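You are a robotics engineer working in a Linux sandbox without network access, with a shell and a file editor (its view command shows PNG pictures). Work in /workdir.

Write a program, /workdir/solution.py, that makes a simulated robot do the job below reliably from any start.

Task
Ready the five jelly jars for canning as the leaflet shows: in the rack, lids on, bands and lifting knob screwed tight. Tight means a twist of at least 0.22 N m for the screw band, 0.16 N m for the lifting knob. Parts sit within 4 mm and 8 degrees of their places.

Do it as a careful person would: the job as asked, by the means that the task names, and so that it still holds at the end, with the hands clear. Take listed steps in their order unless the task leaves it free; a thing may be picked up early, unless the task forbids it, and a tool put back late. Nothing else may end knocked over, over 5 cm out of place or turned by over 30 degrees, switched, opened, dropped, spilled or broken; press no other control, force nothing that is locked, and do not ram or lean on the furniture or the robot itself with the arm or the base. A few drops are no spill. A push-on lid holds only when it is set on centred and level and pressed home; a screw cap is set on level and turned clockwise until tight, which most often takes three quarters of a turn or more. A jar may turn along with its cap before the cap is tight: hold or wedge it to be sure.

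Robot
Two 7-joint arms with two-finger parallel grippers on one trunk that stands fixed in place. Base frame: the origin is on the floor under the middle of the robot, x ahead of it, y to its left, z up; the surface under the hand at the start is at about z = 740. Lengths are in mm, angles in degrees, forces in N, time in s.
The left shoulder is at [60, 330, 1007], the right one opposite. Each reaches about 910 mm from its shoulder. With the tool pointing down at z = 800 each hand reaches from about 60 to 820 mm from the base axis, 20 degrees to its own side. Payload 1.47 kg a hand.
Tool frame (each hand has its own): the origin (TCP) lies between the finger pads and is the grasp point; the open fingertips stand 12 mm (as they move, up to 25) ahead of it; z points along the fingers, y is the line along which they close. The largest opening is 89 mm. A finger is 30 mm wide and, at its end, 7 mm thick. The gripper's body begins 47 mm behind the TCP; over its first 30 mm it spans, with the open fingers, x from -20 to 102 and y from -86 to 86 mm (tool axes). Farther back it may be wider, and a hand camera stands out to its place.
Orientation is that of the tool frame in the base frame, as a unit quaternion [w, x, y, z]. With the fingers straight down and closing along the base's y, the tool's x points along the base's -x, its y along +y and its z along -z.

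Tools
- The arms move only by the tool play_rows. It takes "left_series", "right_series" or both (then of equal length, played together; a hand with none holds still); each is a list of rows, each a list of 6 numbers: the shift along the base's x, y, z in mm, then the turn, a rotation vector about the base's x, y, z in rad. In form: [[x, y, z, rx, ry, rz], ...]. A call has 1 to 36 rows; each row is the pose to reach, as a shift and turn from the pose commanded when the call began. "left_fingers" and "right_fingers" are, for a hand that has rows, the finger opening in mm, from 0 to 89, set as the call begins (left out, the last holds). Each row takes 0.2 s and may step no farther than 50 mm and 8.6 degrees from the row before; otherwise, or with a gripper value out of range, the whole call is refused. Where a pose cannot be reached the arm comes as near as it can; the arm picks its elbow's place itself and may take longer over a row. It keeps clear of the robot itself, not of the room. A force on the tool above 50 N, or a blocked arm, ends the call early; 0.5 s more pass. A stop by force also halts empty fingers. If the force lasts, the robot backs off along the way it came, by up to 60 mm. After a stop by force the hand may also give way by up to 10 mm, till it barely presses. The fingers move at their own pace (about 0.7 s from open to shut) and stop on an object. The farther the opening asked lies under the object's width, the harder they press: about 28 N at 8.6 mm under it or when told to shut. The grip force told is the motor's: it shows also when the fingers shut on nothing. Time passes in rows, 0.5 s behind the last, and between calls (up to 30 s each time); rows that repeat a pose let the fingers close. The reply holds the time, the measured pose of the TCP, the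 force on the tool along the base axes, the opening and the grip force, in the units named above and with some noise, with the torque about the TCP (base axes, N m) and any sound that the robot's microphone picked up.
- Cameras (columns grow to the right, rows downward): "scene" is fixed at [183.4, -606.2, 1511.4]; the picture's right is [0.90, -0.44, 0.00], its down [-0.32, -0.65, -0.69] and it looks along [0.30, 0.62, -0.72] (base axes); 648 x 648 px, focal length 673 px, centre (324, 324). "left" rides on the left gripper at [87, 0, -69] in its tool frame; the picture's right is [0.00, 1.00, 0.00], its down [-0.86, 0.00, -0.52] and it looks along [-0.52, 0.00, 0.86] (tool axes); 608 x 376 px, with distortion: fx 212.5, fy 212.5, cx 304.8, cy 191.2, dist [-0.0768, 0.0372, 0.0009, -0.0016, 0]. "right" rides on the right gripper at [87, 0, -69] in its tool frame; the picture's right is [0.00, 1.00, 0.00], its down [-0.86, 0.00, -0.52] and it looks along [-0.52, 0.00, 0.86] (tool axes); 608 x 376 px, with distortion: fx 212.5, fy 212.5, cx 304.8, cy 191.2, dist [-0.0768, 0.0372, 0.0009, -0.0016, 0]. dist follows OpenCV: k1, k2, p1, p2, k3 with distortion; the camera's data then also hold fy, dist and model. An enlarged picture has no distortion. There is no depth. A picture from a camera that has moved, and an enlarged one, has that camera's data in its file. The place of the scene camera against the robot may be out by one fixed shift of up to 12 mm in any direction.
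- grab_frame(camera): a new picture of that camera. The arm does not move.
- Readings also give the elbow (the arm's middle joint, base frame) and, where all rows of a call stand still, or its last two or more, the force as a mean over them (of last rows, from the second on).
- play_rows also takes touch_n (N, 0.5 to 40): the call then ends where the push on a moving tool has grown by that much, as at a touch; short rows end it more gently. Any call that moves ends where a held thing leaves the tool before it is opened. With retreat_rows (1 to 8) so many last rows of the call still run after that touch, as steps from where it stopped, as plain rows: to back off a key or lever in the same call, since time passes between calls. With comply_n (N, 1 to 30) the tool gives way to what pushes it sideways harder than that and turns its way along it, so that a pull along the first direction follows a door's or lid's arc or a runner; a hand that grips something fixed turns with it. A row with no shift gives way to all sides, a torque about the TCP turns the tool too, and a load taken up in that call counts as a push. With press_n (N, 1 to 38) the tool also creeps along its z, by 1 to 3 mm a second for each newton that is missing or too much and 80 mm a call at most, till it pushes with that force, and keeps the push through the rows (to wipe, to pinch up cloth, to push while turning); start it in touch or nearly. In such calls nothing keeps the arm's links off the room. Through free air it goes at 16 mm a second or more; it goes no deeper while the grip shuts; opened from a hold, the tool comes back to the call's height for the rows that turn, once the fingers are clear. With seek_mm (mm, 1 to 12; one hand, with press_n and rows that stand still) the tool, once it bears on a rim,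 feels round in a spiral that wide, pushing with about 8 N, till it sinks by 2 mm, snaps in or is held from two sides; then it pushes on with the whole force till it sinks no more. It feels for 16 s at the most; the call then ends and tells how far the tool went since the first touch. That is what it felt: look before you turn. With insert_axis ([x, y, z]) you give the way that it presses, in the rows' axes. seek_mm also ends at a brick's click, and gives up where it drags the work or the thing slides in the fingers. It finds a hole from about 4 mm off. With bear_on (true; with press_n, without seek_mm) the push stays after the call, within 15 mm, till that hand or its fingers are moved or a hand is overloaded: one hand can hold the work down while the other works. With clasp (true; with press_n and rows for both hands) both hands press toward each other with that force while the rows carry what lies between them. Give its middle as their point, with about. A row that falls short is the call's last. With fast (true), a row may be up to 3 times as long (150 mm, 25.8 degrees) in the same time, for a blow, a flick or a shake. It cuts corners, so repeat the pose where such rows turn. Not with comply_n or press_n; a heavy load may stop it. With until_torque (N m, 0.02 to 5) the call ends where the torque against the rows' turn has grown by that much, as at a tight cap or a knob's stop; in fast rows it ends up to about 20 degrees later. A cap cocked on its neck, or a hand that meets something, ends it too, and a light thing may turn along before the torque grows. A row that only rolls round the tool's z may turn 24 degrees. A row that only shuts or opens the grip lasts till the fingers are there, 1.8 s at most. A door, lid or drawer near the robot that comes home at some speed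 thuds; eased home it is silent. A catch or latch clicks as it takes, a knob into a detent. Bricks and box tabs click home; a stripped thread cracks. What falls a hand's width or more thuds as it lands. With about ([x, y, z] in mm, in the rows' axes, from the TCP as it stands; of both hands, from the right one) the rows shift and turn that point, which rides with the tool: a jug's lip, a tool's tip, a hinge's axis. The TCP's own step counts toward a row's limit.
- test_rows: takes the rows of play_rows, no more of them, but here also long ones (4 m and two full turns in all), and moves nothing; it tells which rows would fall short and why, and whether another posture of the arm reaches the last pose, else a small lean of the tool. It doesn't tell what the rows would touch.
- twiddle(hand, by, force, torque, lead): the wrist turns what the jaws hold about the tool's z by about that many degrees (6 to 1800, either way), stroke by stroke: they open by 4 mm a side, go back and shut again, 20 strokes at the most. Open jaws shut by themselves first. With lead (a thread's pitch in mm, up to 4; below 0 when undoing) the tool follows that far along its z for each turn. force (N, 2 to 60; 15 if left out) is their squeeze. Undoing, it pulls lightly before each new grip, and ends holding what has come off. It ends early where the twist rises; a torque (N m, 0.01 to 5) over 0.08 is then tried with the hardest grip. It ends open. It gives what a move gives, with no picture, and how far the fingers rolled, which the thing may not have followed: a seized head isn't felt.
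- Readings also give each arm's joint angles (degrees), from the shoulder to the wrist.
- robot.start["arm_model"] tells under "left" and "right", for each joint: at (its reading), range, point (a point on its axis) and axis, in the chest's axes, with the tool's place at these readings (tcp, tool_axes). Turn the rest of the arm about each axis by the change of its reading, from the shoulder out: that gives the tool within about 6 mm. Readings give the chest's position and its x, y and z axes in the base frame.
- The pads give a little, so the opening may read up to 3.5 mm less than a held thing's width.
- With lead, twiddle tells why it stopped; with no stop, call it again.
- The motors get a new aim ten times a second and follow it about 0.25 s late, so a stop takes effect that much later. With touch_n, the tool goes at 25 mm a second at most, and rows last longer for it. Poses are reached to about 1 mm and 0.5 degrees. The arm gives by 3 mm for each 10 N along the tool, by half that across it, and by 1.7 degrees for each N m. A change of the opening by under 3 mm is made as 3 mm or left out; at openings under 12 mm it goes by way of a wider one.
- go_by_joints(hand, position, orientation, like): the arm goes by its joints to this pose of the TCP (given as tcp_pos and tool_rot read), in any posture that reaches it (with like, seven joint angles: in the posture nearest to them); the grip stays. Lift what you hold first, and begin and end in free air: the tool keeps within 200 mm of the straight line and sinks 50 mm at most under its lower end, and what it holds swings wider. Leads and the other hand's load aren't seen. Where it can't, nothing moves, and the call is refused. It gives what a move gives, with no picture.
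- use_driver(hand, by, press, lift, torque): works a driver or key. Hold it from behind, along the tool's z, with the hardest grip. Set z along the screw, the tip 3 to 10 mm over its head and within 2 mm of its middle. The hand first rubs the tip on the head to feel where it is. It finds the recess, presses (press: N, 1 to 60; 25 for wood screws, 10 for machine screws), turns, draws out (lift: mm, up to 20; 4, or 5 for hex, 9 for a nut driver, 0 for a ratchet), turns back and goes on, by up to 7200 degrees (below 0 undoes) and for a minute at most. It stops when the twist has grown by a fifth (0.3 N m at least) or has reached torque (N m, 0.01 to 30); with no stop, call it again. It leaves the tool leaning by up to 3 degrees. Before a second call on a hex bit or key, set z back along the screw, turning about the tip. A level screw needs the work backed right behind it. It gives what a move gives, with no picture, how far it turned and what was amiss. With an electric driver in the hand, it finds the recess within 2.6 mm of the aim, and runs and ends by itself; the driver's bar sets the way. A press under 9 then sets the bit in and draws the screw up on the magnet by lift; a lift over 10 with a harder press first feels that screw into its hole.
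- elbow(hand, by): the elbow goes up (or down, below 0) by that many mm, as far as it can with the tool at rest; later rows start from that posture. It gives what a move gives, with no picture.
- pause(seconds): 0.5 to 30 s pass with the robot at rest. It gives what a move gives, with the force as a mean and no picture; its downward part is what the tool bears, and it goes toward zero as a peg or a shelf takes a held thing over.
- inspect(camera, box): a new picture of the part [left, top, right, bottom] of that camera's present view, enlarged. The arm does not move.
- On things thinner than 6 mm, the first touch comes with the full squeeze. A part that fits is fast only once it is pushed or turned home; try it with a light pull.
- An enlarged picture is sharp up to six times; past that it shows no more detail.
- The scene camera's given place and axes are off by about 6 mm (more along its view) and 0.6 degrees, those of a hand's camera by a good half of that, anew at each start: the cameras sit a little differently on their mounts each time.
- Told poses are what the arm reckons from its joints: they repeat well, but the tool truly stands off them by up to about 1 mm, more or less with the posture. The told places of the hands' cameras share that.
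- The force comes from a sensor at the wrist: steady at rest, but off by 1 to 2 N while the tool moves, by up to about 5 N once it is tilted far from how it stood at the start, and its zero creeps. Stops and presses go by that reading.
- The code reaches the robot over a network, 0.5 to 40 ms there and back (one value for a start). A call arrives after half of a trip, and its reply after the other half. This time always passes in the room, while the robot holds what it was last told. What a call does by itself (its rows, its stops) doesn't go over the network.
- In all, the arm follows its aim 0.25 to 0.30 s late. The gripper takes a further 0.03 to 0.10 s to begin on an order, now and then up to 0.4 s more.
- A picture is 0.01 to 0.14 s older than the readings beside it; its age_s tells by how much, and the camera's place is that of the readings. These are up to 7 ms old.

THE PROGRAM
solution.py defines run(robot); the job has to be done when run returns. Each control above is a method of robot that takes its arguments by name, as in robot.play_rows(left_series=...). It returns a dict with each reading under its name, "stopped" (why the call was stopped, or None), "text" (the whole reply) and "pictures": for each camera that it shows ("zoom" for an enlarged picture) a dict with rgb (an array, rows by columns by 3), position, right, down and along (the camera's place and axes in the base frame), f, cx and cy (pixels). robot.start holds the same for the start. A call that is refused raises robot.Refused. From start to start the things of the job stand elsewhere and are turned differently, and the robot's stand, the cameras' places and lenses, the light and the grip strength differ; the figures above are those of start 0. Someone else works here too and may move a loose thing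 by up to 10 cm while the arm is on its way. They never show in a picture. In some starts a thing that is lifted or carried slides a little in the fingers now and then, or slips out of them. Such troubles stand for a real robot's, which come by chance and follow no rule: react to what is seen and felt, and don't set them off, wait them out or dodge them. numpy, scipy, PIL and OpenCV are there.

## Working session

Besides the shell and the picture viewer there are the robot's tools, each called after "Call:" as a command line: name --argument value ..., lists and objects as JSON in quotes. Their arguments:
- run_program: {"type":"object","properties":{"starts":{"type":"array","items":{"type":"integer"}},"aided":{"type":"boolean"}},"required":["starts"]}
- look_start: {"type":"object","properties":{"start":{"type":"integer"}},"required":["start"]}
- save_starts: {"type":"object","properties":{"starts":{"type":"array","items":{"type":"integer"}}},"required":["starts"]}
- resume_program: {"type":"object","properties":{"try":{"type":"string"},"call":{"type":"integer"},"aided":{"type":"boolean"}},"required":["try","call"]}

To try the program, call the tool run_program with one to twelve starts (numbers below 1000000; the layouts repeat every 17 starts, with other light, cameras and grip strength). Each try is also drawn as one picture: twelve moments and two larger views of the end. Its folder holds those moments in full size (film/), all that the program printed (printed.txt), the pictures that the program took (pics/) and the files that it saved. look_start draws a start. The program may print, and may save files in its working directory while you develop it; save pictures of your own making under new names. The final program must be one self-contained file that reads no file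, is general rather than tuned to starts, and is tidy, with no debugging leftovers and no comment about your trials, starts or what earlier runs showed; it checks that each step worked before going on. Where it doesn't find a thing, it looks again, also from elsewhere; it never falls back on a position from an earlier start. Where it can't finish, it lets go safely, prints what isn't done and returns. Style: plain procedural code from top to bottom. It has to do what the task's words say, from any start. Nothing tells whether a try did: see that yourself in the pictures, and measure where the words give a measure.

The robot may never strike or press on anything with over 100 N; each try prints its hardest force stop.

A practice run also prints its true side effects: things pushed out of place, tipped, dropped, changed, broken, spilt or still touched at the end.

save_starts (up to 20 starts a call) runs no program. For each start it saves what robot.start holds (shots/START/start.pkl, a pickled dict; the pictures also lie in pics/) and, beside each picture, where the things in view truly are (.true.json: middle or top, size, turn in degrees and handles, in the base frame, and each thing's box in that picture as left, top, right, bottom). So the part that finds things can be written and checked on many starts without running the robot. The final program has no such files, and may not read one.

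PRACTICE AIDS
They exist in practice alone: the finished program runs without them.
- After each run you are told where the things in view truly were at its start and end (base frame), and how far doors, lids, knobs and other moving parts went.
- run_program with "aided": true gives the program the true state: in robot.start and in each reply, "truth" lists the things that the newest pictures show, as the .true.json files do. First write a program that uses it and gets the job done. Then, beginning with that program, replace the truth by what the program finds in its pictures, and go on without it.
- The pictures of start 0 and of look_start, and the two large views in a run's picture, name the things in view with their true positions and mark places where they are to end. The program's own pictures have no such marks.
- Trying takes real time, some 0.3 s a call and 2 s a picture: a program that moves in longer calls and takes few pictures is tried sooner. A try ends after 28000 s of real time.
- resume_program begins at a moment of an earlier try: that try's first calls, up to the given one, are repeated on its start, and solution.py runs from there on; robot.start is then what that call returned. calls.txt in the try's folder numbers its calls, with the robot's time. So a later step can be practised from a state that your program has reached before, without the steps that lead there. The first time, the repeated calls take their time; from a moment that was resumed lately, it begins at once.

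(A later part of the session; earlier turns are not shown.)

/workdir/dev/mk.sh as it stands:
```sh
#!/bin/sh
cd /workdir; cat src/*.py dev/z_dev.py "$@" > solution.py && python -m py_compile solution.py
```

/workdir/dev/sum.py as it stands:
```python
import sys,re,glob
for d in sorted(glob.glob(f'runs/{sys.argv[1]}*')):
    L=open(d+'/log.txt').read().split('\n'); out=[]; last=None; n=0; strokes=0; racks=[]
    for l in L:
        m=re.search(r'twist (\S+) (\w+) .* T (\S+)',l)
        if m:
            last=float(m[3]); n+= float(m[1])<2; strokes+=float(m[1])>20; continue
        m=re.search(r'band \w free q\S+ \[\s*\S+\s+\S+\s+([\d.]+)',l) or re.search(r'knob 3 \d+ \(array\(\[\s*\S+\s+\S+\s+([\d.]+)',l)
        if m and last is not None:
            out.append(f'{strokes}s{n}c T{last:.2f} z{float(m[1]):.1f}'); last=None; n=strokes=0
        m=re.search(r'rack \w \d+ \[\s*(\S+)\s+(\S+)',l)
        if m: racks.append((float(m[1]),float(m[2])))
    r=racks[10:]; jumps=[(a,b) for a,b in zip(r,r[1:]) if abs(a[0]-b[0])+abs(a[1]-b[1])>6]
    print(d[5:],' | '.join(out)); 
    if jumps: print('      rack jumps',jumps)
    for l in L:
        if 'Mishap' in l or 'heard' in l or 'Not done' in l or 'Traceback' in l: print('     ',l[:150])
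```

View /workdir/tmp/m.png

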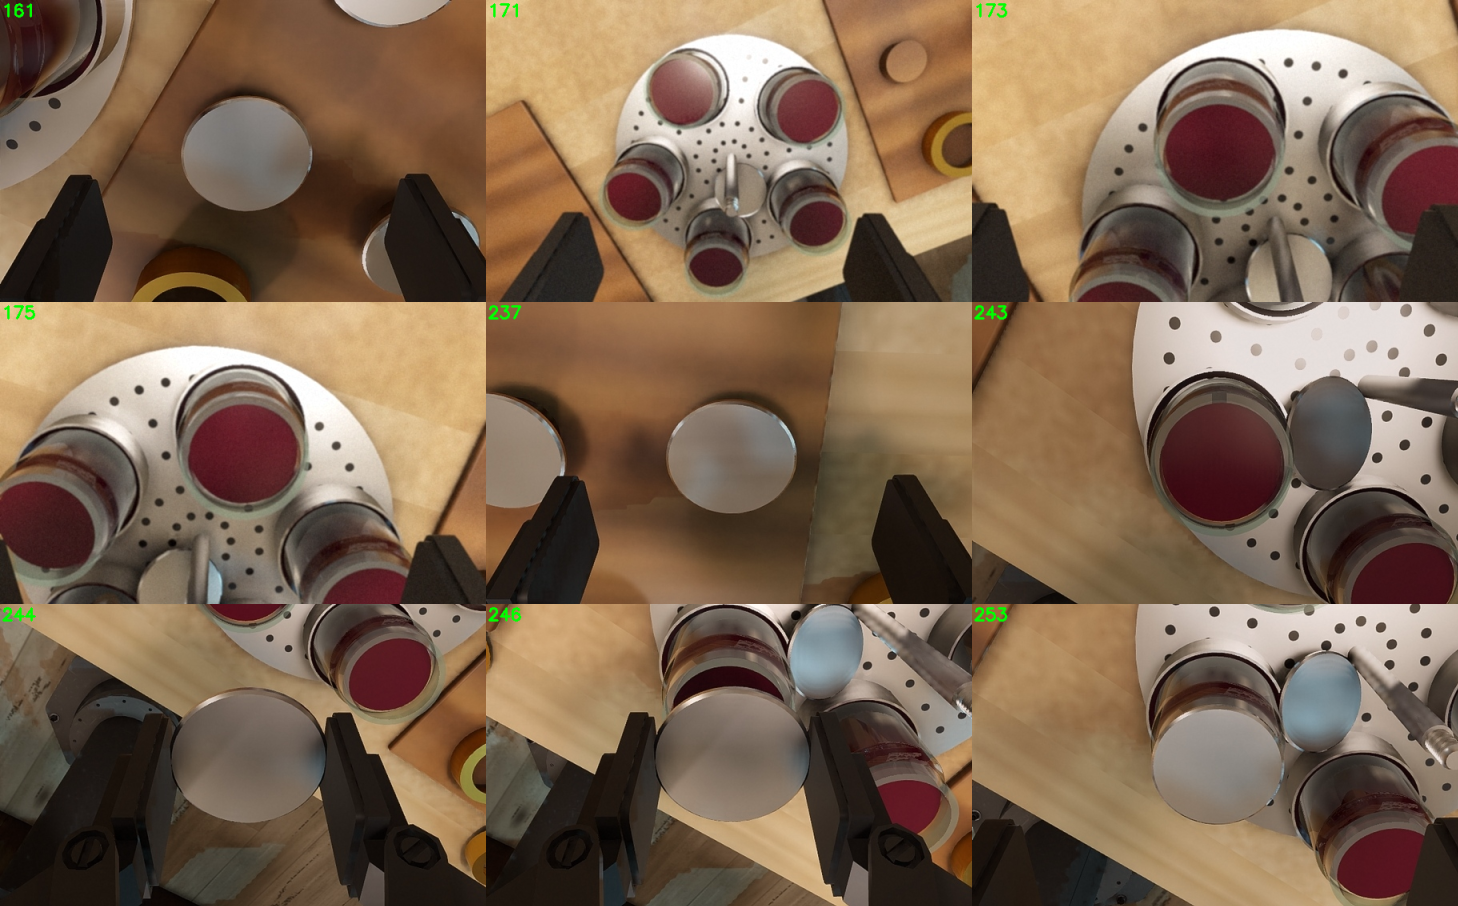

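```bash
cd /workdir && dev/mk.sh
```

```text
(no output)
```

Call:
run_program --starts '[66,63,67,68,70,71,72,73,74,75,76,77]' --aided true

```text
start 66: the program ran to its end; ended at 1301 s after 714 calls; force stops 0; side effects: none; picture: runs/040_start66/film.png
truly, at the start (base frame, mm): canner rack middle [560.0, 40.0, 799.0], turned -90.0 degrees; plum jelly jar middle [526.0, 406.0, 783.0], turned -90.0 degrees; flat jar lid middle [543.0, -161.0, 763.0], turned -95.0 degrees; plum jelly jar middle [526.0, 318.0, 783.0], turned -90.0 degrees; flat jar lid middle [536.0, -249.0, 763.0], turned -95.0 degrees; plum jelly jar middle [616.0, 397.0, 783.0], turned -110.0 degrees; flat jar lid middle [528.0, -337.0, 763.0], turned -95.0 degrees; plum jelly jar middle [510.0, 239.0, 783.0], turned -55.0 degrees; flat jar lid middle [631.0, -169.0, 763.0], turned -95.0 degrees; plum jelly jar middle [678.0, 215.0, 779.0], turned -29.0 degrees; flat jar lid middle [623.0, -256.0, 763.0], turned -95.0 degrees; screw band middle [401.0, -131.0, 752.0], turned 31.0 degrees; screw band middle [399.0, 8.0, 748.0], turned -138.0 degrees; screw band middle [623.0, -376.0, 755.0], turned -68.0 degrees; screw band middle [378.0, 258.0, 752.0], turned 66.0 degrees; screw band middle [396.0, 116.0, 748.0], turned 169.0 degrees
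truly, at the end (base frame, mm): canner rack middle [567.0, 38.0, 799.0], turned -90.0 degrees; plum jelly jar middle [639.0, 38.0, 782.0], turned -87.0 degrees; flat jar lid middle [589.0, 106.0, 818.0], turned -15.0 degrees; plum jelly jar middle [508.0, -4.0, 782.0], turned 19.0 degrees; flat jar lid middle [508.0, -4.0, 818.0], turned 16.0 degrees; plum jelly jar middle [509.0, 81.0, 782.0], turned -61.0 degrees; flat jar lid middle [639.0, 38.0, 818.0], turned -21.0 degrees; plum jelly jar middle [589.0, -31.0, 782.0], turned -4.0 degrees; flat jar lid middle [509.0, 80.0, 818.0], turned -56.0 degrees; plum jelly jar middle [589.0, 107.0, 782.0], turned 16.0 degrees; flat jar lid middle [589.0, -32.0, 818.0], turned 77.0 degrees; screw band middle [508.0, -4.0, 815.0], turned 44.0 degrees; screw band middle [589.0, 107.0, 815.0], turned -133.0 degrees; screw band middle [589.0, -31.0, 815.0], turned 26.0 degrees; screw band middle [509.0, 81.0, 815.0], turned -55.0 degrees; screw band middle [639.0, 38.0, 815.0], turned -161.0 degrees
[1301|714] Done.

start 63: the program ran to its end; ended at 1287 s after 741 calls; force stops 0; side effects: none; picture: runs/040_start63/film.png
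truly, at the start (base frame, mm): canner rack middle [560.0, 90.0, 799.0], turned -90.0 degrees; plum jelly jar middle [564.0, 447.0, 783.0], turned -97.0 degrees; flat jar lid middle [530.0, -92.0, 763.0], turned -90.0 degrees; plum jelly jar middle [554.0, 359.0, 783.0], turned -97.0 degrees; flat jar lid middle [530.0, -180.0, 763.0], turned -90.0 degrees; plum jelly jar middle [403.0, 39.0, 776.0], turned 82.0 degrees; flat jar lid middle [530.0, -268.0, 763.0], turned -90.0 degrees; plum jelly jar middle [659.0, 451.0, 783.0], turned 20.0 degrees; flat jar lid middle [618.0, -92.0, 763.0], turned -90.0 degrees; plum jelly jar middle [649.0, 352.0, 783.0], turned -66.0 degrees; flat jar lid middle [618.0, -180.0, 763.0], turned -90.0 degrees; screw band middle [718.0, -113.0, 748.0], turned 8.0 degrees; screw band middle [415.0, -357.0, 748.0], turned -99.0 degrees; screw band middle [541.0, -376.0, 748.0], turned 114.0 degrees; screw band middle [390.0, 136.0, 748.0], turned -74.0 degrees; screw band middle [461.0, 390.0, 755.0], turned 73.0 degrees
truly, at the end (base frame, mm): canner rack middle [564.0, 99.0, 799.0], turned -91.0 degrees; plum jelly jar middle [637.0, 97.0, 782.0], turned -111.0 degrees; flat jar lid middle [638.0, 97.0, 818.0], turned -22.0 degrees; plum jelly jar middle [585.0, 29.0, 782.0], turned -90.0 degrees; flat jar lid middle [508.0, 143.0, 818.0], turned -10.0 degrees; plum jelly jar middle [504.0, 58.0, 782.0], turned 158.0 degrees; flat jar lid middle [504.0, 58.0, 818.0], turned 9.0 degrees; plum jelly jar middle [507.0, 143.0, 782.0], turned 11.0 degrees; flat jar lid middle [589.0, 168.0, 818.0], turned -91.0 degrees; plum jelly jar middle [588.0, 168.0, 782.0], turned 15.0 degrees; flat jar lid middle [585.0, 29.0, 818.0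], turned 78.0 degrees; screw band middle [585.0, 29.0, 815.0], turned 3.0 degrees; screw band middle [504.0, 58.0, 815.0], turned -79.0 degrees; screw band middle [507.0, 143.0, 815.0], turned 130.0 degrees; screw band middle [588.0, 168.0, 815.0], turned 41.0 degrees; screw band middle [637.0, 97.0, 815.0], turned -30.0 degrees
[1287|741] Done.

start 67: the program ran to its end; ended at 1341 s after 757 calls; force stops 0; side effects: none; picture: runs/040_start67/film.png
truly, at the start (base frame, mm): canner rack middle [654.0, 133.0, 799.0], turned -94.0 degrees; plum jelly jar middle [640.0, 483.0, 783.0], turned -92.0 degrees; flat jar lid middle [629.0, -39.0, 763.0], turned -89.0 degrees; plum jelly jar middle [637.0, 395.0, 783.0], turned -92.0 degrees; flat jar lid middle [631.0, -127.0, 763.0], turned -89.0 degrees; plum jelly jar middle [745.0, 316.0, 783.0], turned 175.0 degrees; flat jar lid middle [632.0, -215.0, 763.0], turned -89.0 degrees; plum jelly jar middle [531.0, 574.0, 776.0], turned 81.0 degrees; flat jar lid middle [717.0, -38.0, 763.0], turned -89.0 degrees; plum jelly jar middle [497.0, 455.0, 781.0], turned 112.0 degrees; flat jar lid middle [719.0, -126.0, 763.0], turned -89.0 degrees; screw band middle [656.0, -311.0, 748.0], turned -2.0 degrees; screw band middle [543.0, -129.0, 755.0], turned 91.0 degrees; screw band middle [529.0, -334.0, 748.0], turned -146.0 degrees; screw band middle [677.0, 607.0, 748.0], turned 152.0 degrees; screw band middle [546.0, 372.0, 755.0], turned 6.0 degrees
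truly, at the end (base frame, mm): canner rack middle [657.0, 141.0, 799.0], turned -86.0 degrees; plum jelly jar middle [601.0, 94.0, 782.0], turned -69.0 degrees; flat jar lid middle [675.0, 212.0, 818.0], turned 10.0 degrees; plum jelly jar middle [595.0, 180.0, 782.0], turned -69.0 degrees; flat jar lid middle [731.0, 145.0, 818.0], turned 25.0 degrees; plum jelly jar middle [730.0, 145.0, 782.0], turned -107.0 degrees; flat jar lid middle [601.0, 94.0, 818.0], turned 14.0 degrees; plum jelly jar middle [685.0, 74.0, 782.0], turned 116.0 degrees; flat jar lid middle [595.0, 180.0, 818.0], turned -20.0 degrees; plum jelly jar middle [676.0, 212.0, 782.0], turned -167.0 degrees; flat jar lid middle [685.0, 74.0, 818.0], turned 11.0 degrees; screw band middle [595.0, 180.0, 815.0], turned 24.0 degrees; screw band middle [676.0, 212.0, 815.0], turned 79.0 degrees; screw band middle [685.0, 74.0, 815.0], turned -124.0 degrees; screw band middle [601.0, 94.0, 815.0], turned 73.0 degrees; screw band middle [730.0, 145.0, 815.0], turned -16.0 degrees
[1341|757] Done.

start 68: the program ran to its end; ended at 1624 s after 921 calls; force stops 0; side effects: none; picture: runs/040_start68/film.png
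truly, at the start (base frame, mm): canner rack middle [521.0, 86.0, 799.0], turned -86.0 degrees; plum jelly jar middle [480.0, 448.0, 783.0], turned -90.0 degrees; flat jar lid middle [458.0, -108.0, 763.0], turned -90.0 degrees; plum jelly jar middle [480.0, 360.0, 783.0], turned -90.0 degrees; flat jar lid middle [458.0, -196.0, 763.0], turned -90.0 degrees; plum jelly jar middle [581.0, 426.0, 783.0], turned 162.0 degrees; flat jar lid middle [457.0, -284.0, 763.0], turned -90.0 degrees; plum jelly jar middle [473.0, 548.0, 776.0], turned -71.0 degrees; flat jar lid middle [546.0, -109.0, 763.0], turned -90.0 degrees; plum jelly jar middle [499.0, 270.0, 783.0], turned 16.0 degrees; flat jar lid middle [546.0, -197.0, 763.0], turned -90.0 degrees; screw band middle [651.0, -92.0, 748.0], turned 67.0 degrees; screw band middle [360.0, -112.0, 755.0], turned 140.0 degrees; screw band middle [355.0, -323.0, 754.0], turned 26.0 degrees; screw band middle [361.0, 393.0, 755.0], turned -92.0 degrees; screw band middle [343.0, 153.0, 748.0], turned -121.0 degrees
truly, at the end (base frame, mm): canner rack middle [520.0, 87.0, 799.0], turned -92.0 degrees; plum jelly jar middle [592.0, 83.0, 782.0], turned -95.0 degrees; flat jar lid middle [545.0, 155.0, 818.0], turned 32.0 degrees; plum jelly jar middle [540.0, 17.0, 782.0], turned -93.0 degrees; flat jar lid middle [592.0, 83.0, 818.0], turned 58.0 degrees; plum jelly jar middle [545.0, 155.0, 782.0], turned -116.0 degrees; flat jar lid middle [540.0, 17.0, 818.0], turned 78.0 degrees; plum jelly jar middle [460.0, 47.0, 782.0], turned -50.0 degrees; flat jar lid middle [465.0, 131.0, 818.0], turned -16.0 degrees; plum jelly jar middle [464.0, 131.0, 782.0], turned 48.0 degrees; flat jar lid middle [460.0, 48.0, 818.0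], turned 6.0 degrees; screw band middle [540.0, 17.0, 815.0], turned 127.0 degrees; screw band middle [460.0, 47.0, 815.0], turned 121.0 degrees; screw band middle [464.0, 131.0, 815.0], turned 125.0 degrees; screw band middle [592.0, 83.0, 815.0], turned -156.0 degrees; screw band middle [545.0, 155.0, 815.0], turned -120.0 degrees
[211|135] Mishap: the left hand was stopped on its way.
[825|512] Mishap: the band does not go into its place.
[1624|921] Done.

start 70: the program ran to its end; ended at 1291 s after 720 calls; force stops 0; side effects: none; picture: runs/040_start70/film.png
truly, at the start (base frame, mm): canner rack middle [610.0, -10.0, 799.0], turned -90.0 degrees; plum jelly jar middle [580.0, 348.0, 783.0], turned -90.0 degrees; flat jar lid middle [589.0, -191.0, 763.0], turned -88.0 degrees; plum jelly jar middle [580.0, 260.0, 783.0], turned -90.0 degrees; flat jar lid middle [592.0, -279.0, 763.0], turned -88.0 degrees; plum jelly jar middle [458.0, -67.0, 776.0], turned -179.0 degrees; flat jar lid middle [594.0, -367.0, 763.0], turned -88.0 degrees; plum jelly jar middle [473.0, 469.0, 776.0], turned -59.0 degrees; flat jar lid middle [677.0, -188.0, 763.0], turned -88.0 degrees; plum jelly jar middle [656.0, 478.0, 776.0], turned -101.0 degrees; flat jar lid middle [680.0, -276.0, 763.0], turned -88.0 degrees; screw band middle [436.0, -152.0, 751.0], turned 138.0 degrees; screw band middle [504.0, -282.0, 755.0], turned 92.0 degrees; screw band middle [536.0, -493.0, 748.0], turned 15.0 degrees; screw band middle [675.0, 180.0, 755.0], turned 155.0 degrees; screw band middle [437.0, 183.0, 752.0], turned -53.0 degrees
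truly, at the end (base frame, mm): canner rack middle [613.0, -15.0, 799.0], turned -90.0 degrees; plum jelly jar middle [555.0, 28.0, 782.0], turned -132.0 degrees; flat jar lid middle [638.0, 54.0, 818.0], turned -140.0 degrees; plum jelly jar middle [554.0, -58.0, 782.0], turned -117.0 degrees; flat jar lid middle [685.0, -14.0, 818.0], turned -172.0 degrees; plum jelly jar middle [636.0, -84.0, 782.0], turned 126.0 degrees; flat jar lid middle [636.0, -84.0, 818.0], turned -164.0 degrees; plum jelly jar middle [685.0, -15.0, 782.0], turned 180.0 degrees; flat jar lid middle [554.0, -57.0, 818.0], turned -157.0 degrees; plum jelly jar middle [637.0, 54.0, 782.0], turned -170.0 degrees; flat jar lid middle [556.0, 28.0, 818.0], turned 156.0 degrees; screw band middle [685.0, -15.0, 815.0], turned 113.0 degrees; screw band middle [636.0, -84.0, 815.0], turned -86.0 degrees; screw band middle [555.0, 28.0, 815.0], turned -95.0 degrees; screw band middle [554.0, -58.0, 815.0], turned -33.0 degrees; screw band middle [637.0, 54.0, 815.0], turned 163.0 degrees
[1291|720] Done.

start 71: the program ran to its end; ended at 1272 s after 725 calls; force stops 0; side effects: none; picture: runs/040_start71/film.png
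truly, at the start (base frame, mm): canner rack middle [613.0, 81.0, 799.0], turned -93.0 degrees; plum jelly jar middle [580.0, 448.0, 783.0], turned -90.0 degrees; flat jar lid middle [586.0, -122.0, 763.0], turned -87.0 degrees; plum jelly jar middle [580.0, 360.0, 783.0], turned -90.0 degrees; flat jar lid middle [591.0, -210.0, 763.0], turned -87.0 degrees; plum jelly jar middle [758.0, 317.0, 776.0], turned 41.0 degrees; flat jar lid middle [596.0, -298.0, 763.0], turned -87.0 degrees; plum jelly jar middle [701.0, 419.0, 783.0], turned -180.0 degrees; flat jar lid middle [674.0, -118.0, 763.0], turned -87.0 degrees; plum jelly jar middle [590.0, 273.0, 783.0], turned -61.0 degrees; flat jar lid middle [679.0, -205.0, 763.0], turned -87.0 degrees; screw band middle [499.0, -127.0, 755.0], turned 93.0 degrees; screw band middle [481.0, -265.0, 755.0], turned -158.0 degrees; screw band middle [456.0, -365.0, 751.0], turned -149.0 degrees; screw band middle [602.0, 593.0, 748.0], turned 18.0 degrees; screw band middle [471.0, 361.0, 755.0], turned 86.0 degrees
truly, at the end (base frame, mm): canner rack middle [612.0, 83.0, 799.0], turned -90.0 degrees; plum jelly jar middle [554.0, 125.0, 782.0], turned -66.0 degrees; flat jar lid middle [636.0, 152.0, 818.0], turned -80.0 degrees; plum jelly jar middle [686.0, 83.0, 782.0], turned -9.0 degrees; flat jar lid middle [554.0, 125.0, 818.0], turned 0.0 degrees; plum jelly jar middle [635.0, 152.0, 782.0], turned 8.0 degrees; flat jar lid middle [686.0, 82.0, 818.0], turned 21.0 degrees; plum jelly jar middle [553.0, 40.0, 782.0], turned 153.0 degrees; flat jar lid middle [552.0, 40.0, 818.0], turned -14.0 degrees; plum jelly jar middle [635.0, 13.0, 782.0], turned 20.0 degrees; flat jar lid middle [635.0, 12.0, 818.0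], turned 79.0 degrees; screw band middle [554.0, 125.0, 815.0], turned 83.0 degrees; screw band middle [635.0, 152.0, 815.0], turned -154.0 degrees; screw band middle [553.0, 40.0, 815.0], turned -157.0 degrees; screw band middle [635.0, 13.0, 815.0], turned -102.0 degrees; screw band middle [686.0, 83.0, 815.0], turned 60.0 degrees
[1272|725] Done.

start 72: the program ran to its end; ended at 1270 s after 710 calls; force stops 0; side effects: none; picture: runs/040_start72/film.png
truly, at the start (base frame, mm): canner rack middle [560.0, 40.0, 799.0], turned -90.0 degrees; plum jelly jar middle [530.0, 398.0, 783.0], turned -90.0 degrees; flat jar lid middle [547.0, -146.0, 763.0], turned -100.0 degrees; plum jelly jar middle [530.0, 310.0, 783.0], turned -90.0 degrees; flat jar lid middle [531.0, -233.0, 763.0], turned -100.0 degrees; plum jelly jar middle [541.0, 491.0, 776.0], turned -43.0 degrees; flat jar lid middle [515.0, -319.0, 763.0], turned -100.0 degrees; plum jelly jar middle [420.0, 337.0, 783.0], turned 50.0 degrees; flat jar lid middle [633.0, -162.0, 763.0], turned -100.0 degrees; plum jelly jar middle [649.0, 200.0, 783.0], turned 153.0 degrees; flat jar lid middle [617.0, -249.0, 763.0], turned -100.0 degrees; screw band middle [406.0, -23.0, 748.0], turned -179.0 degrees; screw band middle [384.0, -206.0, 752.0], turned 46.0 degrees; screw band middle [588.0, -368.0, 755.0], turned 77.0 degrees; screw band middle [554.0, 212.0, 755.0], turned -60.0 degrees; screw band middle [674.0, 350.0, 752.0], turned 51.0 degrees
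truly, at the end (base frame, mm): canner rack middle [562.0, 44.0, 799.0], turned -92.0 degrees; plum jelly jar middle [587.0, 112.0, 782.0], turned -113.0 degrees; flat jar lid middle [587.0, 112.0, 818.0], turned -26.0 degrees; plum jelly jar middle [581.0, -26.0, 782.0], turned -23.0 degrees; flat jar lid middle [582.0, -26.0, 818.0], turned 47.0 degrees; plum jelly jar middle [500.0, 4.0, 782.0], turned -13.0 degrees; flat jar lid middle [504.0, 89.0, 818.0], turned -33.0 degrees; plum jelly jar middle [635.0, 41.0, 782.0], turned 92.0 degrees; flat jar lid middle [500.0, 4.0, 818.0], turned -9.0 degrees; plum jelly jar middle [505.0, 90.0, 782.0], turned -94.0 degrees; flat jar lid middle [635.0, 40.0, 818.0], turned -49.0 degrees; screw band middle [505.0, 90.0, 815.0], turned 161.0 degrees; screw band middle [500.0, 4.0, 815.0], turned 57.0 degrees; screw band middle [587.0, 112.0, 815.0], turned 126.0 degrees; screw band middle [635.0, 41.0, 815.0], turned -48.0 degrees; screw band middle [581.0, -26.0, 815.0], turned 50.0 degrees
[1270|710] Done.

start 73: the program ran to its end; ended at 1282 s after 745 calls; force stops 0; side effects: none; picture: runs/040_start73/film.png
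truly, at the start (base frame, mm): canner rack middle [562.0, 49.0, 799.0], turned -90.0 degrees; plum jelly jar middle [530.0, 401.0, 783.0], turned -92.0 degrees; flat jar lid middle [549.0, -132.0, 763.0], turned -94.0 degrees; plum jelly jar middle [527.0, 313.0, 783.0], turned -92.0 degrees; flat jar lid middle [542.0, -219.0, 763.0], turned -94.0 degrees; plum jelly jar middle [406.0, 138.0, 776.0], turned 179.0 degrees; flat jar lid middle [535.0, -307.0, 763.0], turned -94.0 degrees; plum jelly jar middle [722.0, 374.0, 776.0], turned -135.0 degrees; flat jar lid middle [636.0, -138.0, 763.0], turned -94.0 degrees; plum jelly jar middle [678.0, 218.0, 779.0], turned 114.0 degrees; flat jar lid middle [630.0, -226.0, 763.0], turned -94.0 degrees; screw band middle [398.0, -12.0, 748.0], turned -121.0 degrees; screw band middle [532.0, -448.0, 748.0], turned 175.0 degrees; screw band middle [454.0, -225.0, 755.0], turned -109.0 degrees; screw band middle [421.0, 333.0, 755.0], turned -93.0 degrees; screw band middle [544.0, 214.0, 755.0], turned 23.0 degrees
truly, at the end (base frame, mm): canner rack middle [567.0, 56.0, 799.0], turned -91.0 degrees; plum jelly jar middle [591.0, 124.0, 782.0], turned -145.0 degrees; flat jar lid middle [640.0, 54.0, 818.0], turned 27.0 degrees; plum jelly jar middle [640.0, 55.0, 782.0], turned -84.0 degrees; flat jar lid middle [509.0, 100.0, 818.0], turned -34.0 degrees; plum jelly jar middle [507.0, 14.0, 782.0], turned -98.0 degrees; flat jar lid middle [587.0, -13.0, 818.0], turned 75.0 degrees; plum jelly jar middle [587.0, -13.0, 782.0], turned -91.0 degrees; flat jar lid middle [507.0, 15.0, 818.0], turned -6.0 degrees; plum jelly jar middle [509.0, 99.0, 782.0], turned 154.0 degrees; flat jar lid middle [591.0, 125.0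, 818.0], turned 37.0 degrees; screw band middle [509.0, 99.0, 815.0], turned -62.0 degrees; screw band middle [587.0, -13.0, 815.0], turned -90.0 degrees; screw band middle [507.0, 14.0, 815.0], turned -108.0 degrees; screw band middle [640.0, 55.0, 815.0], turned -109.0 degrees; screw band middle [591.0, 124.0, 815.0], turned -29.0 degrees
[1282|745] Done.

start 74: the program ran to its end; ended at 1386 s after 803 calls; force stops 0; side effects: none; picture: runs/040_start74/film.png
truly, at the start (base frame, mm): canner rack middle [710.0, 148.0, 799.0], turned -92.0 degrees; plum jelly jar middle [680.0, 498.0, 783.0], turned -90.0 degrees; flat jar lid middle [655.0, -25.0, 763.0], turned -88.0 degrees; plum jelly jar middle [680.0, 410.0, 783.0], turned -90.0 degrees; flat jar lid middle [658.0, -112.0, 763.0], turned -88.0 degrees; plum jelly jar middle [590.0, 383.0, 783.0], turned -180.0 degrees; flat jar lid middle [662.0, -200.0, 763.0], turned -88.0 degrees; plum jelly jar middle [683.0, 631.0, 776.0], turned -95.0 degrees; flat jar lid middle [742.0, -21.0, 763.0], turned -88.0 degrees; plum jelly jar middle [697.0, 314.0, 783.0], turned 120.0 degrees; flat jar lid middle [746.0, -109.0, 763.0], turned -88.0 degrees; screw band middle [616.0, -321.0, 748.0], turned 72.0 degrees; screw band middle [529.0, 104.0, 748.0], turned 159.0 degrees; screw band middle [576.0, -32.0, 755.0], turned 22.0 degrees; screw band middle [585.0, 478.0, 755.0], turned -34.0 degrees; screw band middle [539.0, 296.0, 752.0], turned 6.0 degrees
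truly, at the end (base frame, mm): canner rack middle [718.0, 152.0, 799.0], turned -91.0 degrees; plum jelly jar middle [661.0, 196.0, 782.0], turned -121.0 degrees; flat jar lid middle [742.0, 222.0, 818.0], turned -17.0 degrees; plum jelly jar middle [791.0, 150.0, 782.0], turned -59.0 degrees; flat jar lid middle [661.0, 195.0, 818.0], turned -25.0 degrees; plum jelly jar middle [739.0, 83.0, 782.0], turned -147.0 degrees; flat jar lid middle [738.0, 83.0, 818.0], turned 7.0 degrees; plum jelly jar middle [741.0, 222.0, 782.0], turned -22.0 degrees; flat jar lid middle [791.0, 150.0, 818.0], turned -8.0 degrees; plum jelly jar middle [657.0, 112.0, 782.0], turned -175.0 degrees; flat jar lid middle [658.0, 112.0, 818.0], turned 1.0 degrees; screw band middle [657.0, 112.0, 815.0], turned 84.0 degrees; screw band middle [739.0, 83.0, 815.0], turned 151.0 degrees; screw band middle [741.0, 222.0, 815.0], turned 4.0 degrees; screw band middle [791.0, 150.0, 815.0], turned -103.0 degrees; screw band middle [661.0, 196.0, 815.0], turned -54.0 degrees
[500|325] Mishap: the left hand was stopped on its way.
[1386|803] Done.

start 75: the program ran to its end; ended at 1524 s after 933 calls; force stops 0; side effects: none; picture: runs/040_start75/film.png
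truly, at the start (base frame, mm): canner rack middle [696.0, 47.0, 799.0], turned -93.0 degrees; plum jelly jar middle [701.0, 406.0, 783.0], turned -95.0 degrees; flat jar lid middle [704.0, -145.0, 763.0], turned -92.0 degrees; plum jelly jar middle [693.0, 319.0, 783.0], turned -95.0 degrees; flat jar lid middle [701.0, -233.0, 763.0], turned -92.0 degrees; plum jelly jar middle [678.0, 245.0, 783.0], turned 162.0 degrees; flat jar lid middle [698.0, -321.0, 763.0], turned -92.0 degrees; plum jelly jar middle [778.0, 260.0, 783.0], turned 160.0 degrees; flat jar lid middle [792.0, -148.0, 763.0], turned -92.0 degrees; plum jelly jar middle [534.0, 130.0, 776.0], turned -168.0 degrees; flat jar lid middle [789.0, -236.0, 763.0], turned -92.0 degrees; screw band middle [628.0, -120.0, 755.0], turned 26.0 degrees; screw band middle [613.0, -230.0, 755.0], turned 88.0 degrees; screw band middle [578.0, -328.0, 755.0], turned -156.0 degrees; screw band middle [801.0, 442.0, 754.0], turned -33.0 degrees; screw band middle [615.0, 337.0, 755.0], turned 17.0 degrees
truly, at the end (base frame, mm): canner rack middle [681.0, 49.0, 799.0], turned -90.0 degrees; plum jelly jar middle [623.0, 8.0, 782.0], turned -118.0 degrees; flat jar lid middle [702.0, -20.0, 818.0], turned 8.0 degrees; plum jelly jar middle [623.0, 93.0, 782.0], turned -72.0 degrees; flat jar lid middle [623.0, 94.0, 818.0], turned 27.0 degrees; plum jelly jar middle [705.0, 119.0, 782.0], turned -89.0 degrees; flat jar lid middle [623.0, 8.0, 818.0], turned 11.0 degrees; plum jelly jar middle [756.0, 49.0, 782.0], turned -140.0 degrees; flat jar lid middle [756.0, 49.0, 818.0], turned 0.0 degrees; plum jelly jar middle [703.0, -20.0, 782.0], turned -111.0 degrees; flat jar lid middle [705.0, 119.0, 818.0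], turned 9.0 degrees; screw band middle [756.0, 49.0, 815.0], turned 7.0 degrees; screw band middle [703.0, -20.0, 815.0], turned 86.0 degrees; screw band middle [623.0, 8.0, 815.0], turned -144.0 degrees; screw band middle [705.0, 119.0, 815.0], turned -125.0 degrees; screw band middle [623.0, 93.0, 815.0], turned -39.0 degrees
[600|396] Mishap: the left hand was stopped on its way.
[1330|793] Mishap: the knob does not meet the post.
[1394|821] Mishap: the knob does not meet the post.
[1452|872] Mishap: the knob can't be brought to a handy place.
[1487|902] Mishap: the knob can't be brought to a handy place.
[1520|931] Mishap: the knob can't be brought to a handy place.
[1524|933] Not done: 1 knob to screw tight.

start 76: the program ran to its end; ended at 1386 s after 800 calls; force stops 0; side effects: none; picture: runs/040_start76/film.png
truly, at the start (base frame, mm): canner rack middle [660.0, 40.0, 799.0], turned -90.0 degrees; plum jelly jar middle [630.0, 398.0, 783.0], turned -90.0 degrees; flat jar lid middle [641.0, -173.0, 763.0], turned -90.0 degrees; plum jelly jar middle [630.0, 310.0, 783.0], turned -90.0 degrees; flat jar lid middle [641.0, -261.0, 763.0], turned -90.0 degrees; plum jelly jar middle [770.0, 352.0, 781.0], turned 125.0 degrees; flat jar lid middle [642.0, -349.0, 763.0], turned -90.0 degrees; plum jelly jar middle [652.0, 521.0, 776.0], turned -26.0 degrees; flat jar lid middle [729.0, -172.0, 763.0], turned -90.0 degrees; plum jelly jar middle [674.0, 210.0, 783.0], turned -34.0 degrees; flat jar lid middle [729.0, -260.0, 763.0], turned -90.0 degrees; screw band middle [553.0, -173.0, 755.0], turned 90.0 degrees; screw band middle [533.0, -258.0, 755.0], turned 8.0 degrees; screw band middle [496.0, -63.0, 748.0], turned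 10.0 degrees; screw band middle [499.0, 130.0, 748.0], turned -165.0 degrees; screw band middle [491.0, 224.0, 753.0], turned 125.0 degrees
truly, at the end (base frame, mm): canner rack middle [667.0, 41.0, 799.0], turned -89.0 degrees; plum jelly jar middle [689.0, -28.0, 782.0], turned -55.0 degrees; flat jar lid middle [689.0, 110.0, 818.0], turned 20.0 degrees; plum jelly jar middle [607.0, 84.0, 782.0], turned 16.0 degrees; flat jar lid middle [609.0, -1.0, 818.0], turned 5.0 degrees; plum jelly jar middle [741.0, 42.0, 782.0], turned 161.0 degrees; flat jar lid middle [741.0, 43.0, 818.0], turned 41.0 degrees; plum jelly jar middle [609.0, -1.0, 782.0], turned -6.0 degrees; flat jar lid middle [689.0, -27.0, 818.0], turned 13.0 degrees; plum jelly jar middle [689.0, 110.0, 782.0], turned 29.0 degrees; flat jar lid middle [606.0, 84.0, 818.0], turned -66.0 degrees; screw band middle [609.0, -1.0, 815.0], turned 91.0 degrees; screw band middle [689.0, -28.0, 815.0], turned -9.0 degrees; screw band middle [741.0, 42.0, 815.0], turned -2.0 degrees; screw band middle [689.0, 110.0, 815.0], turned 167.0 degrees; screw band middle [607.0, 84.0, 815.0], turned 12.0 degrees
[109|74] Mishap: the left hand fell short.
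[1386|800] Done.

start 77: the program ran to its end; ended at 1360 s after 777 calls; force stops 0; side effects: none; picture: runs/040_start77/film.png
truly, at the start (base frame, mm): canner rack middle [694.0, 87.0, 799.0], turned -97.0 degrees; plum jelly jar middle [680.0, 448.0, 783.0], turned -90.0 degrees; flat jar lid middle [682.0, -118.0, 763.0], turned -90.0 degrees; plum jelly jar middle [680.0, 360.0, 783.0], turned -90.0 degrees; flat jar lid middle [683.0, -206.0, 763.0], turned -90.0 degrees; plum jelly jar middle [697.0, 281.0, 783.0], turned -108.0 degrees; flat jar lid middle [683.0, -294.0, 763.0], turned -90.0 degrees; plum jelly jar middle [874.0, 306.0, 776.0], turned -131.0 degrees; flat jar lid middle [770.0, -117.0, 763.0], turned -90.0 degrees; plum jelly jar middle [615.0, 595.0, 776.0], turned 102.0 degrees; flat jar lid middle [771.0, -205.0, 763.0], turned -90.0 degrees; screw band middle [529.0, -92.0, 751.0], turned -27.0 degrees; screw band middle [595.0, -206.0, 755.0], turned 90.0 degrees; screw band middle [538.0, -309.0, 752.0], turned -152.0 degrees; screw band middle [586.0, 297.0, 755.0], turned -152.0 degrees; screw band middle [786.0, 432.0, 755.0], turned 7.0 degrees
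truly, at the end (base frame, mm): canner rack middle [700.0, 86.0, 799.0], turned -89.0 degrees; plum jelly jar middle [641.0, 128.0, 782.0], turned -72.0 degrees; flat jar lid middle [773.0, 86.0, 818.0], turned -25.0 degrees; plum jelly jar middle [772.0, 86.0, 782.0], turned -15.0 degrees; flat jar lid middle [722.0, 156.0, 818.0], turned -2.0 degrees; plum jelly jar middle [640.0, 44.0, 782.0], turned -59.0 degrees; flat jar lid middle [641.0, 44.0, 818.0], turned 9.0 degrees; plum jelly jar middle [722.0, 156.0, 782.0], turned -145.0 degrees; flat jar lid middle [723.0, 17.0, 818.0], turned 2.0 degrees; plum jelly jar middle [723.0, 17.0, 782.0], turned 113.0 degrees; flat jar lid middle [642.0, 127.0, 818.0], turned 0.0 degrees; screw band middle [641.0, 128.0, 815.0], turned -63.0 degrees; screw band middle [723.0, 17.0, 815.0], turned 92.0 degrees; screw band middle [640.0, 44.0, 815.0], turned -172.0 degrees; screw band middle [722.0, 156.0, 815.0], turned 156.0 degrees; screw band middle [772.0, 86.0, 815.0], turned -19.0 degrees
[1360|777] Done.
```

```bash
cd /workdir && python dev/sum.py 040 | cut -c1-260; echo; sed -n '/state 35/,$p' runs/040_start75/log.txt | cut -c1-220 | head -90
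```

```text
040_start63 5s3c T0.45 z822.3 | 5s2c T0.41 z822.2 | 5s6c T0.38 z822.7 | 5s9c T0.35 z823.1 | 5s17c T0.46 z821.9 | 10s25c T0.39 z880.4
      rack jumps [((560.5, 92.0), (564.4, 96.4))]
040_start66 5s3c T0.44 z822.7 | 5s1c T0.36 z822.3 | 5s6c T0.39 z822.6 | 5s6c T0.38 z823.2 | 5s3c T0.46 z822.3 | 9s14c T0.41 z880.5
040_start67 5s2c T0.63 z822.2 | 5s2c T0.64 z822.1 | 5s4c T0.49 z823.6 | 5s2c T0.39 z822.1 | 5s3c T0.48 z822.6 | 9s14c T0.68 z880.6
      rack jumps [((653.9, 135.3), (656.9, 141.9))]
040_start68 5s6c T0.39 z821.8 | 5s5c T0.41 z821.9 | 5s3c T0.49 z822.6 | 5s3c T0.39 z821.8 | 5s2c T0.40 z821.9 | 9s14c T0.36 z880.5
      [211|135] Mishap: the left hand was stopped on its way.
      [825|512] Mishap: the band does not go into its place.
040_start70 5s3c T0.37 z824.6 | 5s2c T0.49 z823.7 | 5s2c T0.36 z823.3 | 5s10c T0.43 z823.4 | 5s3c T0.54 z824.3 | 9s17c T0.43 z880.2
040_start71 5s13c T0.44 z823.2 | 5s11c T0.48 z823.7 | 5s3c T0.42 z823.0 | 5s7c T0.53 z824.1 | 5s2c T0.54 z823.0 | 9s14c T0.55 z82.4
040_start72 5s5c T0.44 z823.7 | 5s2c T0.44 z822.7 | 5s5c T0.43 z823.8 | 5s2c T0.53 z822.9 | 5s7c T0.48 z822.7 | 9s14c T0.38 z880.9
040_start73 5s9c T0.39 z823.4 | 5s2c T0.45 z822.3 | 5s2c T0.46 z823.0 | 5s10c T0.40 z822.6 | 5s7c T0.43 z823.7 | 9s13c T0.41 z880.8
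040_start74 5s2c T0.38 z822.4 | 5s3c T0.49 z822.5 | 5s10c T0.45 z822.7 | 5s3c T0.47 z822.3 | 5s2c T0.54 z822.4 | 9s11c T0.31 z880.1
      rack jumps [((713.9, 149.5), (717.5, 154.1))]
      [500|325] Mishap: the left hand was stopped on its way.
040_start75 5s4c T0.44 z822.4 | 5s4c T0.52 z823.4 | 5s4c T0.60 z822.3 | 5s2c T0.48 z822.2 | 5s6c T0.52 z822.2
      rack jumps [((695.7, 47.8), (684.4, 47.7))]
      [600|396]   !! stopped in row 12 (left hand): the held thing left the tool; the commanded pose is now the measured one heard: thud | stopped in row 12
      [600|396] Mishap: the left hand was stopped on its way.
      [1330|793] Mishap: the knob does not meet the post.
      [1394|821] Mishap: the knob does not meet the post.
      [1401|823]   !! stopped in row 13 (left hand): the held thing left the tool; the commanded pose is now the measured one heard: thud | stopped in row 1
      [1452|872] Mishap: the knob can't be brought to a handy place.
      [1487|902] Mishap: the knob can't be brought to a handy place.
      [1520|931] Mishap: the knob can't be brought to a handy place.
      [1524|933] Not done: 1 knob to screw tight.
040_start76 5s2c T0.56 z821.5 | 5s7c T0.38 z821.8 | 5s3c T0.45 z820.8 | 5s2c T0.40 z821.1 | 5s2c T0.38 z821.7
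      [109|74] Mishap: the left hand fell short.
040_start77 5s8c T0.40 z822.7 | 5s2c T0.58 z822.8 | 5s3c T0.40 z822.3 | 5s9c T0.40 z823.3 | 5s7c T0.39 z822.3 | 9s14c T0.48 z880.5

[1292|777] == state 35
[1302|781] pick knob left 0
[1306|783]    knob 4 75 (array([625. , 504.5, 760. ]), array([ 3.4, -5.8, 99.8]))
[1312|785]    feel False [-0.1  0.3  0. ] [0.5, -0.6, -0.1]
[1314|787]    gap 39.6 27.6 [-15  36  -2  97   2  46 -31]
[1320|790]    rack l 40 [ 681.4   50.2  746.  -359.9] (array([0.4, 1.2]), -90.0)
[1330|793]    feel False [-0.2 -0.3 -0.5] [0.3, -0.1, 0.3]
[1330|793] Mishap: the knob does not meet the post.
[1342|797]    feel True [-0.1  0.5 14.2] [0.5, -0.1, 0.8]
[1345|799]    set down [-17  34   0  97   0  48 -29]
[1364|809]    knob 3 91 (array([624.4, 504.9, 760.3]), array([-2.5, -2.7, 99.9]))
[1364|809] pick knob left 0
[1371|811]    knob 4 91 (array([624.8, 504.8, 760.3]), array([  1.4,  -2.7, 100. ]))
[1376|813]    feel False [ 0.4 -0.3  0.7] [0.5, -0.4, 0.4]
[1379|815]    gap 40.1 27.8 [ -4  37 -15  97  12  47  22]
[1385|818]    rack l 40 [ 681.6   50.1  746.  -359.9] (array([0.6, 1.1]), -90.0)
[1394|821]    feel False [0.2 0.1 0.4] [0.6, 0.0, 0.4]
[1394|821] Mishap: the knob does not meet the post.
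[1401|823]   !! stopped in row 13 (left hand): the held thing left the tool; the commanded pose is now the measured one heard: thud | stopped in row 13 (left hand): the held thing left the tool; the commanded pose is now
[1401|823]    NOT holding 0.0
[1417|844] stock knob [[646, 486]]
[1435|852]    knob 3 128 (array([663. , 494.1, 765.4]), array([86.4, 30.4, 40.1]))
[1452|872] right knob [663.  494.1 765.4] [86.4 30.4 40.1] 137 None
[1452|872] Mishap: the knob can't be brought to a handy place.
[1473|882]    knob 3 141 (array([663. , 494. , 765.2]), array([86.5, 30. , 40.1]))
[1487|902] right knob [663.  494.  765.2] [86.5 30.  40.1] 141 None
[1487|902] Mishap: the knob can't be brought to a handy place.
[1506|911]    knob 3 131 (array([663. , 494. , 765.4]), array([86.4, 30.2, 40.3]))
[1520|931] right knob [663.  494.  765.4] [86.4 30.2 40.3] 138 None
[1520|931] Mishap: the knob can't be brought to a handy place.
[1524|933] Not done: 1 knob to screw tight.
[1524|933] END [3, 3, 3, 3, 3]
```

```bash
cd /workdir && grep -n -B14 -A4 "Mishap" runs/040_start76/log.txt | cut -c1-240; echo ------; grep -n -B34 -A30 "does not go into" runs/040_start68/log.txt | cut -c1-200
```

```text
23-[74|51]    feel False [-0.   0.5  0.3] [-0.3, 0.3, 0.5]
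24-[77|53]    gap 54.9 27.9 [ -2  28   5 103  -3  48 -43]
25-[77|53] put 2
26-[81|55]    rack l 78 [659.9  39.5 746.   -0.1] (array([-0.1, -0.5]), -90.0)
27-[81|56]    jar l free q0.82 [617.   47.8 954.5] d[ 0.2 -0.1  0.1] tilt 0.9 err [ 0.4 -0.4 -0.5] t1
28-[81|56]    held moved [ 0.2  0.  -0.1] 0.3
29-[85|58]    jar l free q0.88 [600.8  83.3 857.8] d[-0. -0.  0.] tilt 0.1 err [-0.2 -0.6 -1.2] t0
30-[85|58]    held moved [-0.  0. -0.] 0.1
31-[91|61]    feel True [ 0.4 -0.1  2.8] [-0.1, 0.1, -1.3]
32-[95|65]    jar l level q0.90 [602.2  82.2 817.9] d[ 1.3 -0.3 -0.1] tilt 0.3 err [ 0.3 -0.8 -0.1] t0
33-[98|67]    jar l free q0.87 [673.8 209.4 818. ] d[-0.2 -0.6 -1. ] tilt 0.0 err [-0.2 -0.5 -1. ] t0
34-[98|67] pick jar left 0
35-[101|69]    jar l free q0.95 [673.6 209.7 817.8] d[-0.2  0.2 -0.2] tilt 0.1 err [-0.4 -0.3 -1.2] t0
36-[105|71]    feel False [0.4 0.  0.1] [0.1, 0.0, 0.0]
37:[109|74] Mishap: the left hand fell short.
38-[115|77]    feel True [-1.7  0.7 39.3] [-0.6, 0.5, -0.4]
39-[118|79]    set down [ 8 35  3 84 -2 60  1]
40-[124|83]    rack l 72 [659.7  39.4 746.   -0.1] (array([-0.3, -0.6]), -90.0)
41-[126|85]    jar l level q0.43 [743.2  35.9 818. ] d[10.4 -3.4  0. ] tilt 0.0 err [141.2 -47.1   0. ] t0
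------
266-[758|466]    gap 57.2 24.8 [ 26  37  36 105 -29  47  34]
267-[758|466] put 1
268-[762|468]    lid r level q0.92 [539.3 156.  820. ] d[ 0.6 -0.6 -0. ] tilt 0.0 err [ 0.3 -1.  -0.5] t0
269-[762|469]    band r free q0.90 [531.  123.7 895.2] d[ 0.4 -0.1  0.6] tilt 0.5 err [-0.1 -0.3  0.7] t0
270-[762|469]    held moved [-0.   0.4 -0.6] 0.5
271-[765|471]    band r free q0.88 [539.2 156.6 854.2] d[ 0. -0.  0.] tilt 0.1 err [ 0.2 -0.4  0.7] t0
272-[765|471]    held moved [-0.  0. -0.] 0.1
273-[771|474]    feel True [0.4 0.1 4.3] [-0.1, -0.2, 0.7]
274-[775|478]    band r level q0.95 [540.1 156.7 828. ] d[ 0.8  0.6 -0. ] tilt 0.0 err [ 0.1 -0.3  0.5] t0
275-[783|482]    upturned band l free q0.34 NOT FOUND near [360. 394. 762.]
276-[783|482]    band l free q1.00 [360.3 392.7 761.4] d[ 0.3 -1.3 -0.6] tilt 0.1 err [-0.7 -0.3 -1.1] t0
277-[783|482] pick band left 0
278-[786|484]    band l free q1.00 [360.4 393.  761.7] d[0.  0.3 0.3] tilt 0.1 err [-0.6  0.1 -0.8] t0
279-[789|486]    feel False [-0.1 -0.1 -0.2] [-0.5, 0.2, -0.1]
280-[792|488]    gap 56.8 24.7 [-18  -9   7 162   2  27  -2]
281-[792|488] put 0
282-[797|490]    lid l level q0.84 [592.3  93.2 820. ] d[-2.   1.9  0. ] tilt 0.0 err [-0.7  0.2 -1.5] t4
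283-[797|491]    band l free q0.91 [561.7  90.7 895.7] d[ 0.1 -0.2  0.1] tilt 0.2 err [-0.3  0.7 -0.8] t0
284-[797|491]    held moved [ 0.   0.2 -0.1] 0.3
285-[800|493]    band l free q0.93 [592.5  93.  853.4] d[0.3 0.1 0.3] tilt 0.1 err [ 0.5 -0.  -0.1] t0
286-[800|493]    held moved [ 0.3 -0.  -0.3] 0.3
287-[805|496]    feel True [ 0.5 -0.3  9. ] [-0.6, 0.2, 0.2]
288-[807|498]    lid l level q0.99 [592.1  92.9 820. ] d[-2.2  1.7  0. ] tilt 0.1 err [-0.9 -0.1 -1.5] t4
289-[807|499]    band l free q0.91 [560.3  91.7 894.8] d[-0.3 -0.1 -0.4] tilt 0.2 err [-0.7 -0.3 -0.7] t0
290-[807|499]    held moved [-0.3  0.   0.4] 0.4
291-[810|501]    band l free q0.94 [592.4  92.8 854.6] d[0.3 0.1 0.3] tilt 0.4 err [-0.5 -0.2  0.1] t0
292-[810|501]    held moved [ 0.3 -0.  -0.3] 0.6
293-[815|504]    feel True [ 0.3 -0.5  8.4] [-0.2, 0.2, 0.0]
294-[817|506]    lid l level q0.95 [591.4  93.1 820. ] d[-2.9  1.8 -0. ] tilt 0.0 err [-0.6  0.1 -1.5] t4
295-[817|507]    band l free q0.93 [560.5  91.4 895.5] d[-0.4 -0.1 -0.3] tilt 0.8 err [-0.4  0.5  0. ] t1
296-[817|507]    held moved [-0.4  0.   0.3] 1.0
297-[820|509]    band l free q0.93 [591.8  92.3 854.6] d[0.2 0.  0.3] tilt 0.7 err [-0.1  0.4  0.1] t1
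298-[820|509]    held moved [ 0.2 -0.  -0.3] 0.4
299-[825|512]    feel True [ 0.2 -0.5  8.5] [-0.7, 0.1, -0.5]
300:[825|512] Mishap: the band does not go into its place.
301-[837|516]    feel True [ 0.   0.4 15. ] [-0.7, -0.1, -0.3]
302-[840|518]    set down [-17 -11   5 159   1  34  -1]
303-[845|522]    rack l 35 [521.8  86.2 746.    4.3] (array([-0.2,  0.2]), -86.0)
304-[847|524]    band l level q0.37 NOT FOUND near [594.6  91.7 828. ]
305-[847|524]    band l free q0.70 NOT FOUND near [594.6  91.7 828. ]
306-[850|526]    band l level q0.36 NOT FOUND near [594.6  91.7 828. ]
307-[850|526]    band l free q0.63 NOT FOUND near [594.6  91.7 828. ]
308-[852|528]    band l level q0.90 [539.7 157.  828. ] d[ 0.7 -0.1 -0. ] tilt 0.1 err [-0.3  0.   0.5] t0
309-[854|530]    band l level q0.81 [461.1 123.4 828. ] d[ 1.4 -1.2 -0. ] tilt 0.1 err [0.1 0.3 0.5] t0
310-[855|532]    band l level q0.82 [467.2  39.8 828. ] d[ 1.1  0.8 -0. ] tilt 0.1 err [0.2 0.8 0.5] t0
311-[857|534]    band l level q0.90 [550.2  19.3 828. ] d[ 0.7  0.7 -0. ] tilt 0.0 err [0.2 0.3 0.5] t0
312-[861|536]    upturned band l free q0.41 NOT FOUND near [360.4 393.  761.7]
313-[861|536]    band l free q0.98 [359.9 393.8 761. ] d[-0.4  0.8 -0.7] tilt 0.4 err [-1.1  0.8 -1.5] t0
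314-[861|536] pick band left 0
315-[866|538]    band l free q1.00 [360.6 393.1 761.6] d[ 0.7 -0.7  0.6] tilt 0.1 err [-0.4  0.1 -0.9] t0
316-[869|540]    feel False [0.3 0.2 0. ] [-0.6, 0.1, -0.2]
317-[871|542]    gap 57.6 25.0 [-19  -9   8 161   3  28  28]
318-[871|542] put 0
319-[876|544]    lid l level q0.79 [591.6  93.3 820. ] d[-2.9  1.7  0. ] tilt 0.0 err [-0.4  0.3 -1.5] t4
320-[876|545]    band l free q0.94 [562.1  91.4 895.7] d[ 0.2 -0.2  0.3] tilt 0.2 err [0.1 0.4 0.2] t0
321-[876|545]    held moved [ 0.2  0.2 -0.3] 0.1
322-[879|547]    band l free q0.96 [591.8  92.9 853.6] d[0.  0.  0.1] tilt 0.4 err [-0.2 -0.2  0.1] t0
323-[879|547]    held moved [ 0.  -0.  -0.1] 0.1
324-[884|550]    feel True [ 0.9 -0.2  8.1] [-0.6, -0.2, -0.2]
325-[886|552]    lid l level q0.97 [591.7  93.4 820. ] d[-2.9  1.7  0. ] tilt 0.0 err [-0.3 -0.6 -1.5] t4
326-[886|553]    band l free q0.95 [560.4  91.2 895.5] d[-0.2 -0.1 -0.2] tilt 0.2 err [-0.6  0.2  0. ] t0
327-[886|553]    held moved [-0.2  0.   0.2] 0.1
328-[889|555]    band l free q0.95 [591.8  93.2 854.4] d[0.2 0.  0.2] tilt 0.3 err [-0.1  0.2 -0.1] t0
329-[889|555]    held moved [ 0.2 -0.  -0.2] 0.4
330-[895|558]    feel True [ 0.9 -0.5  3. ] [-0.3, -0.5, 0.6]
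```

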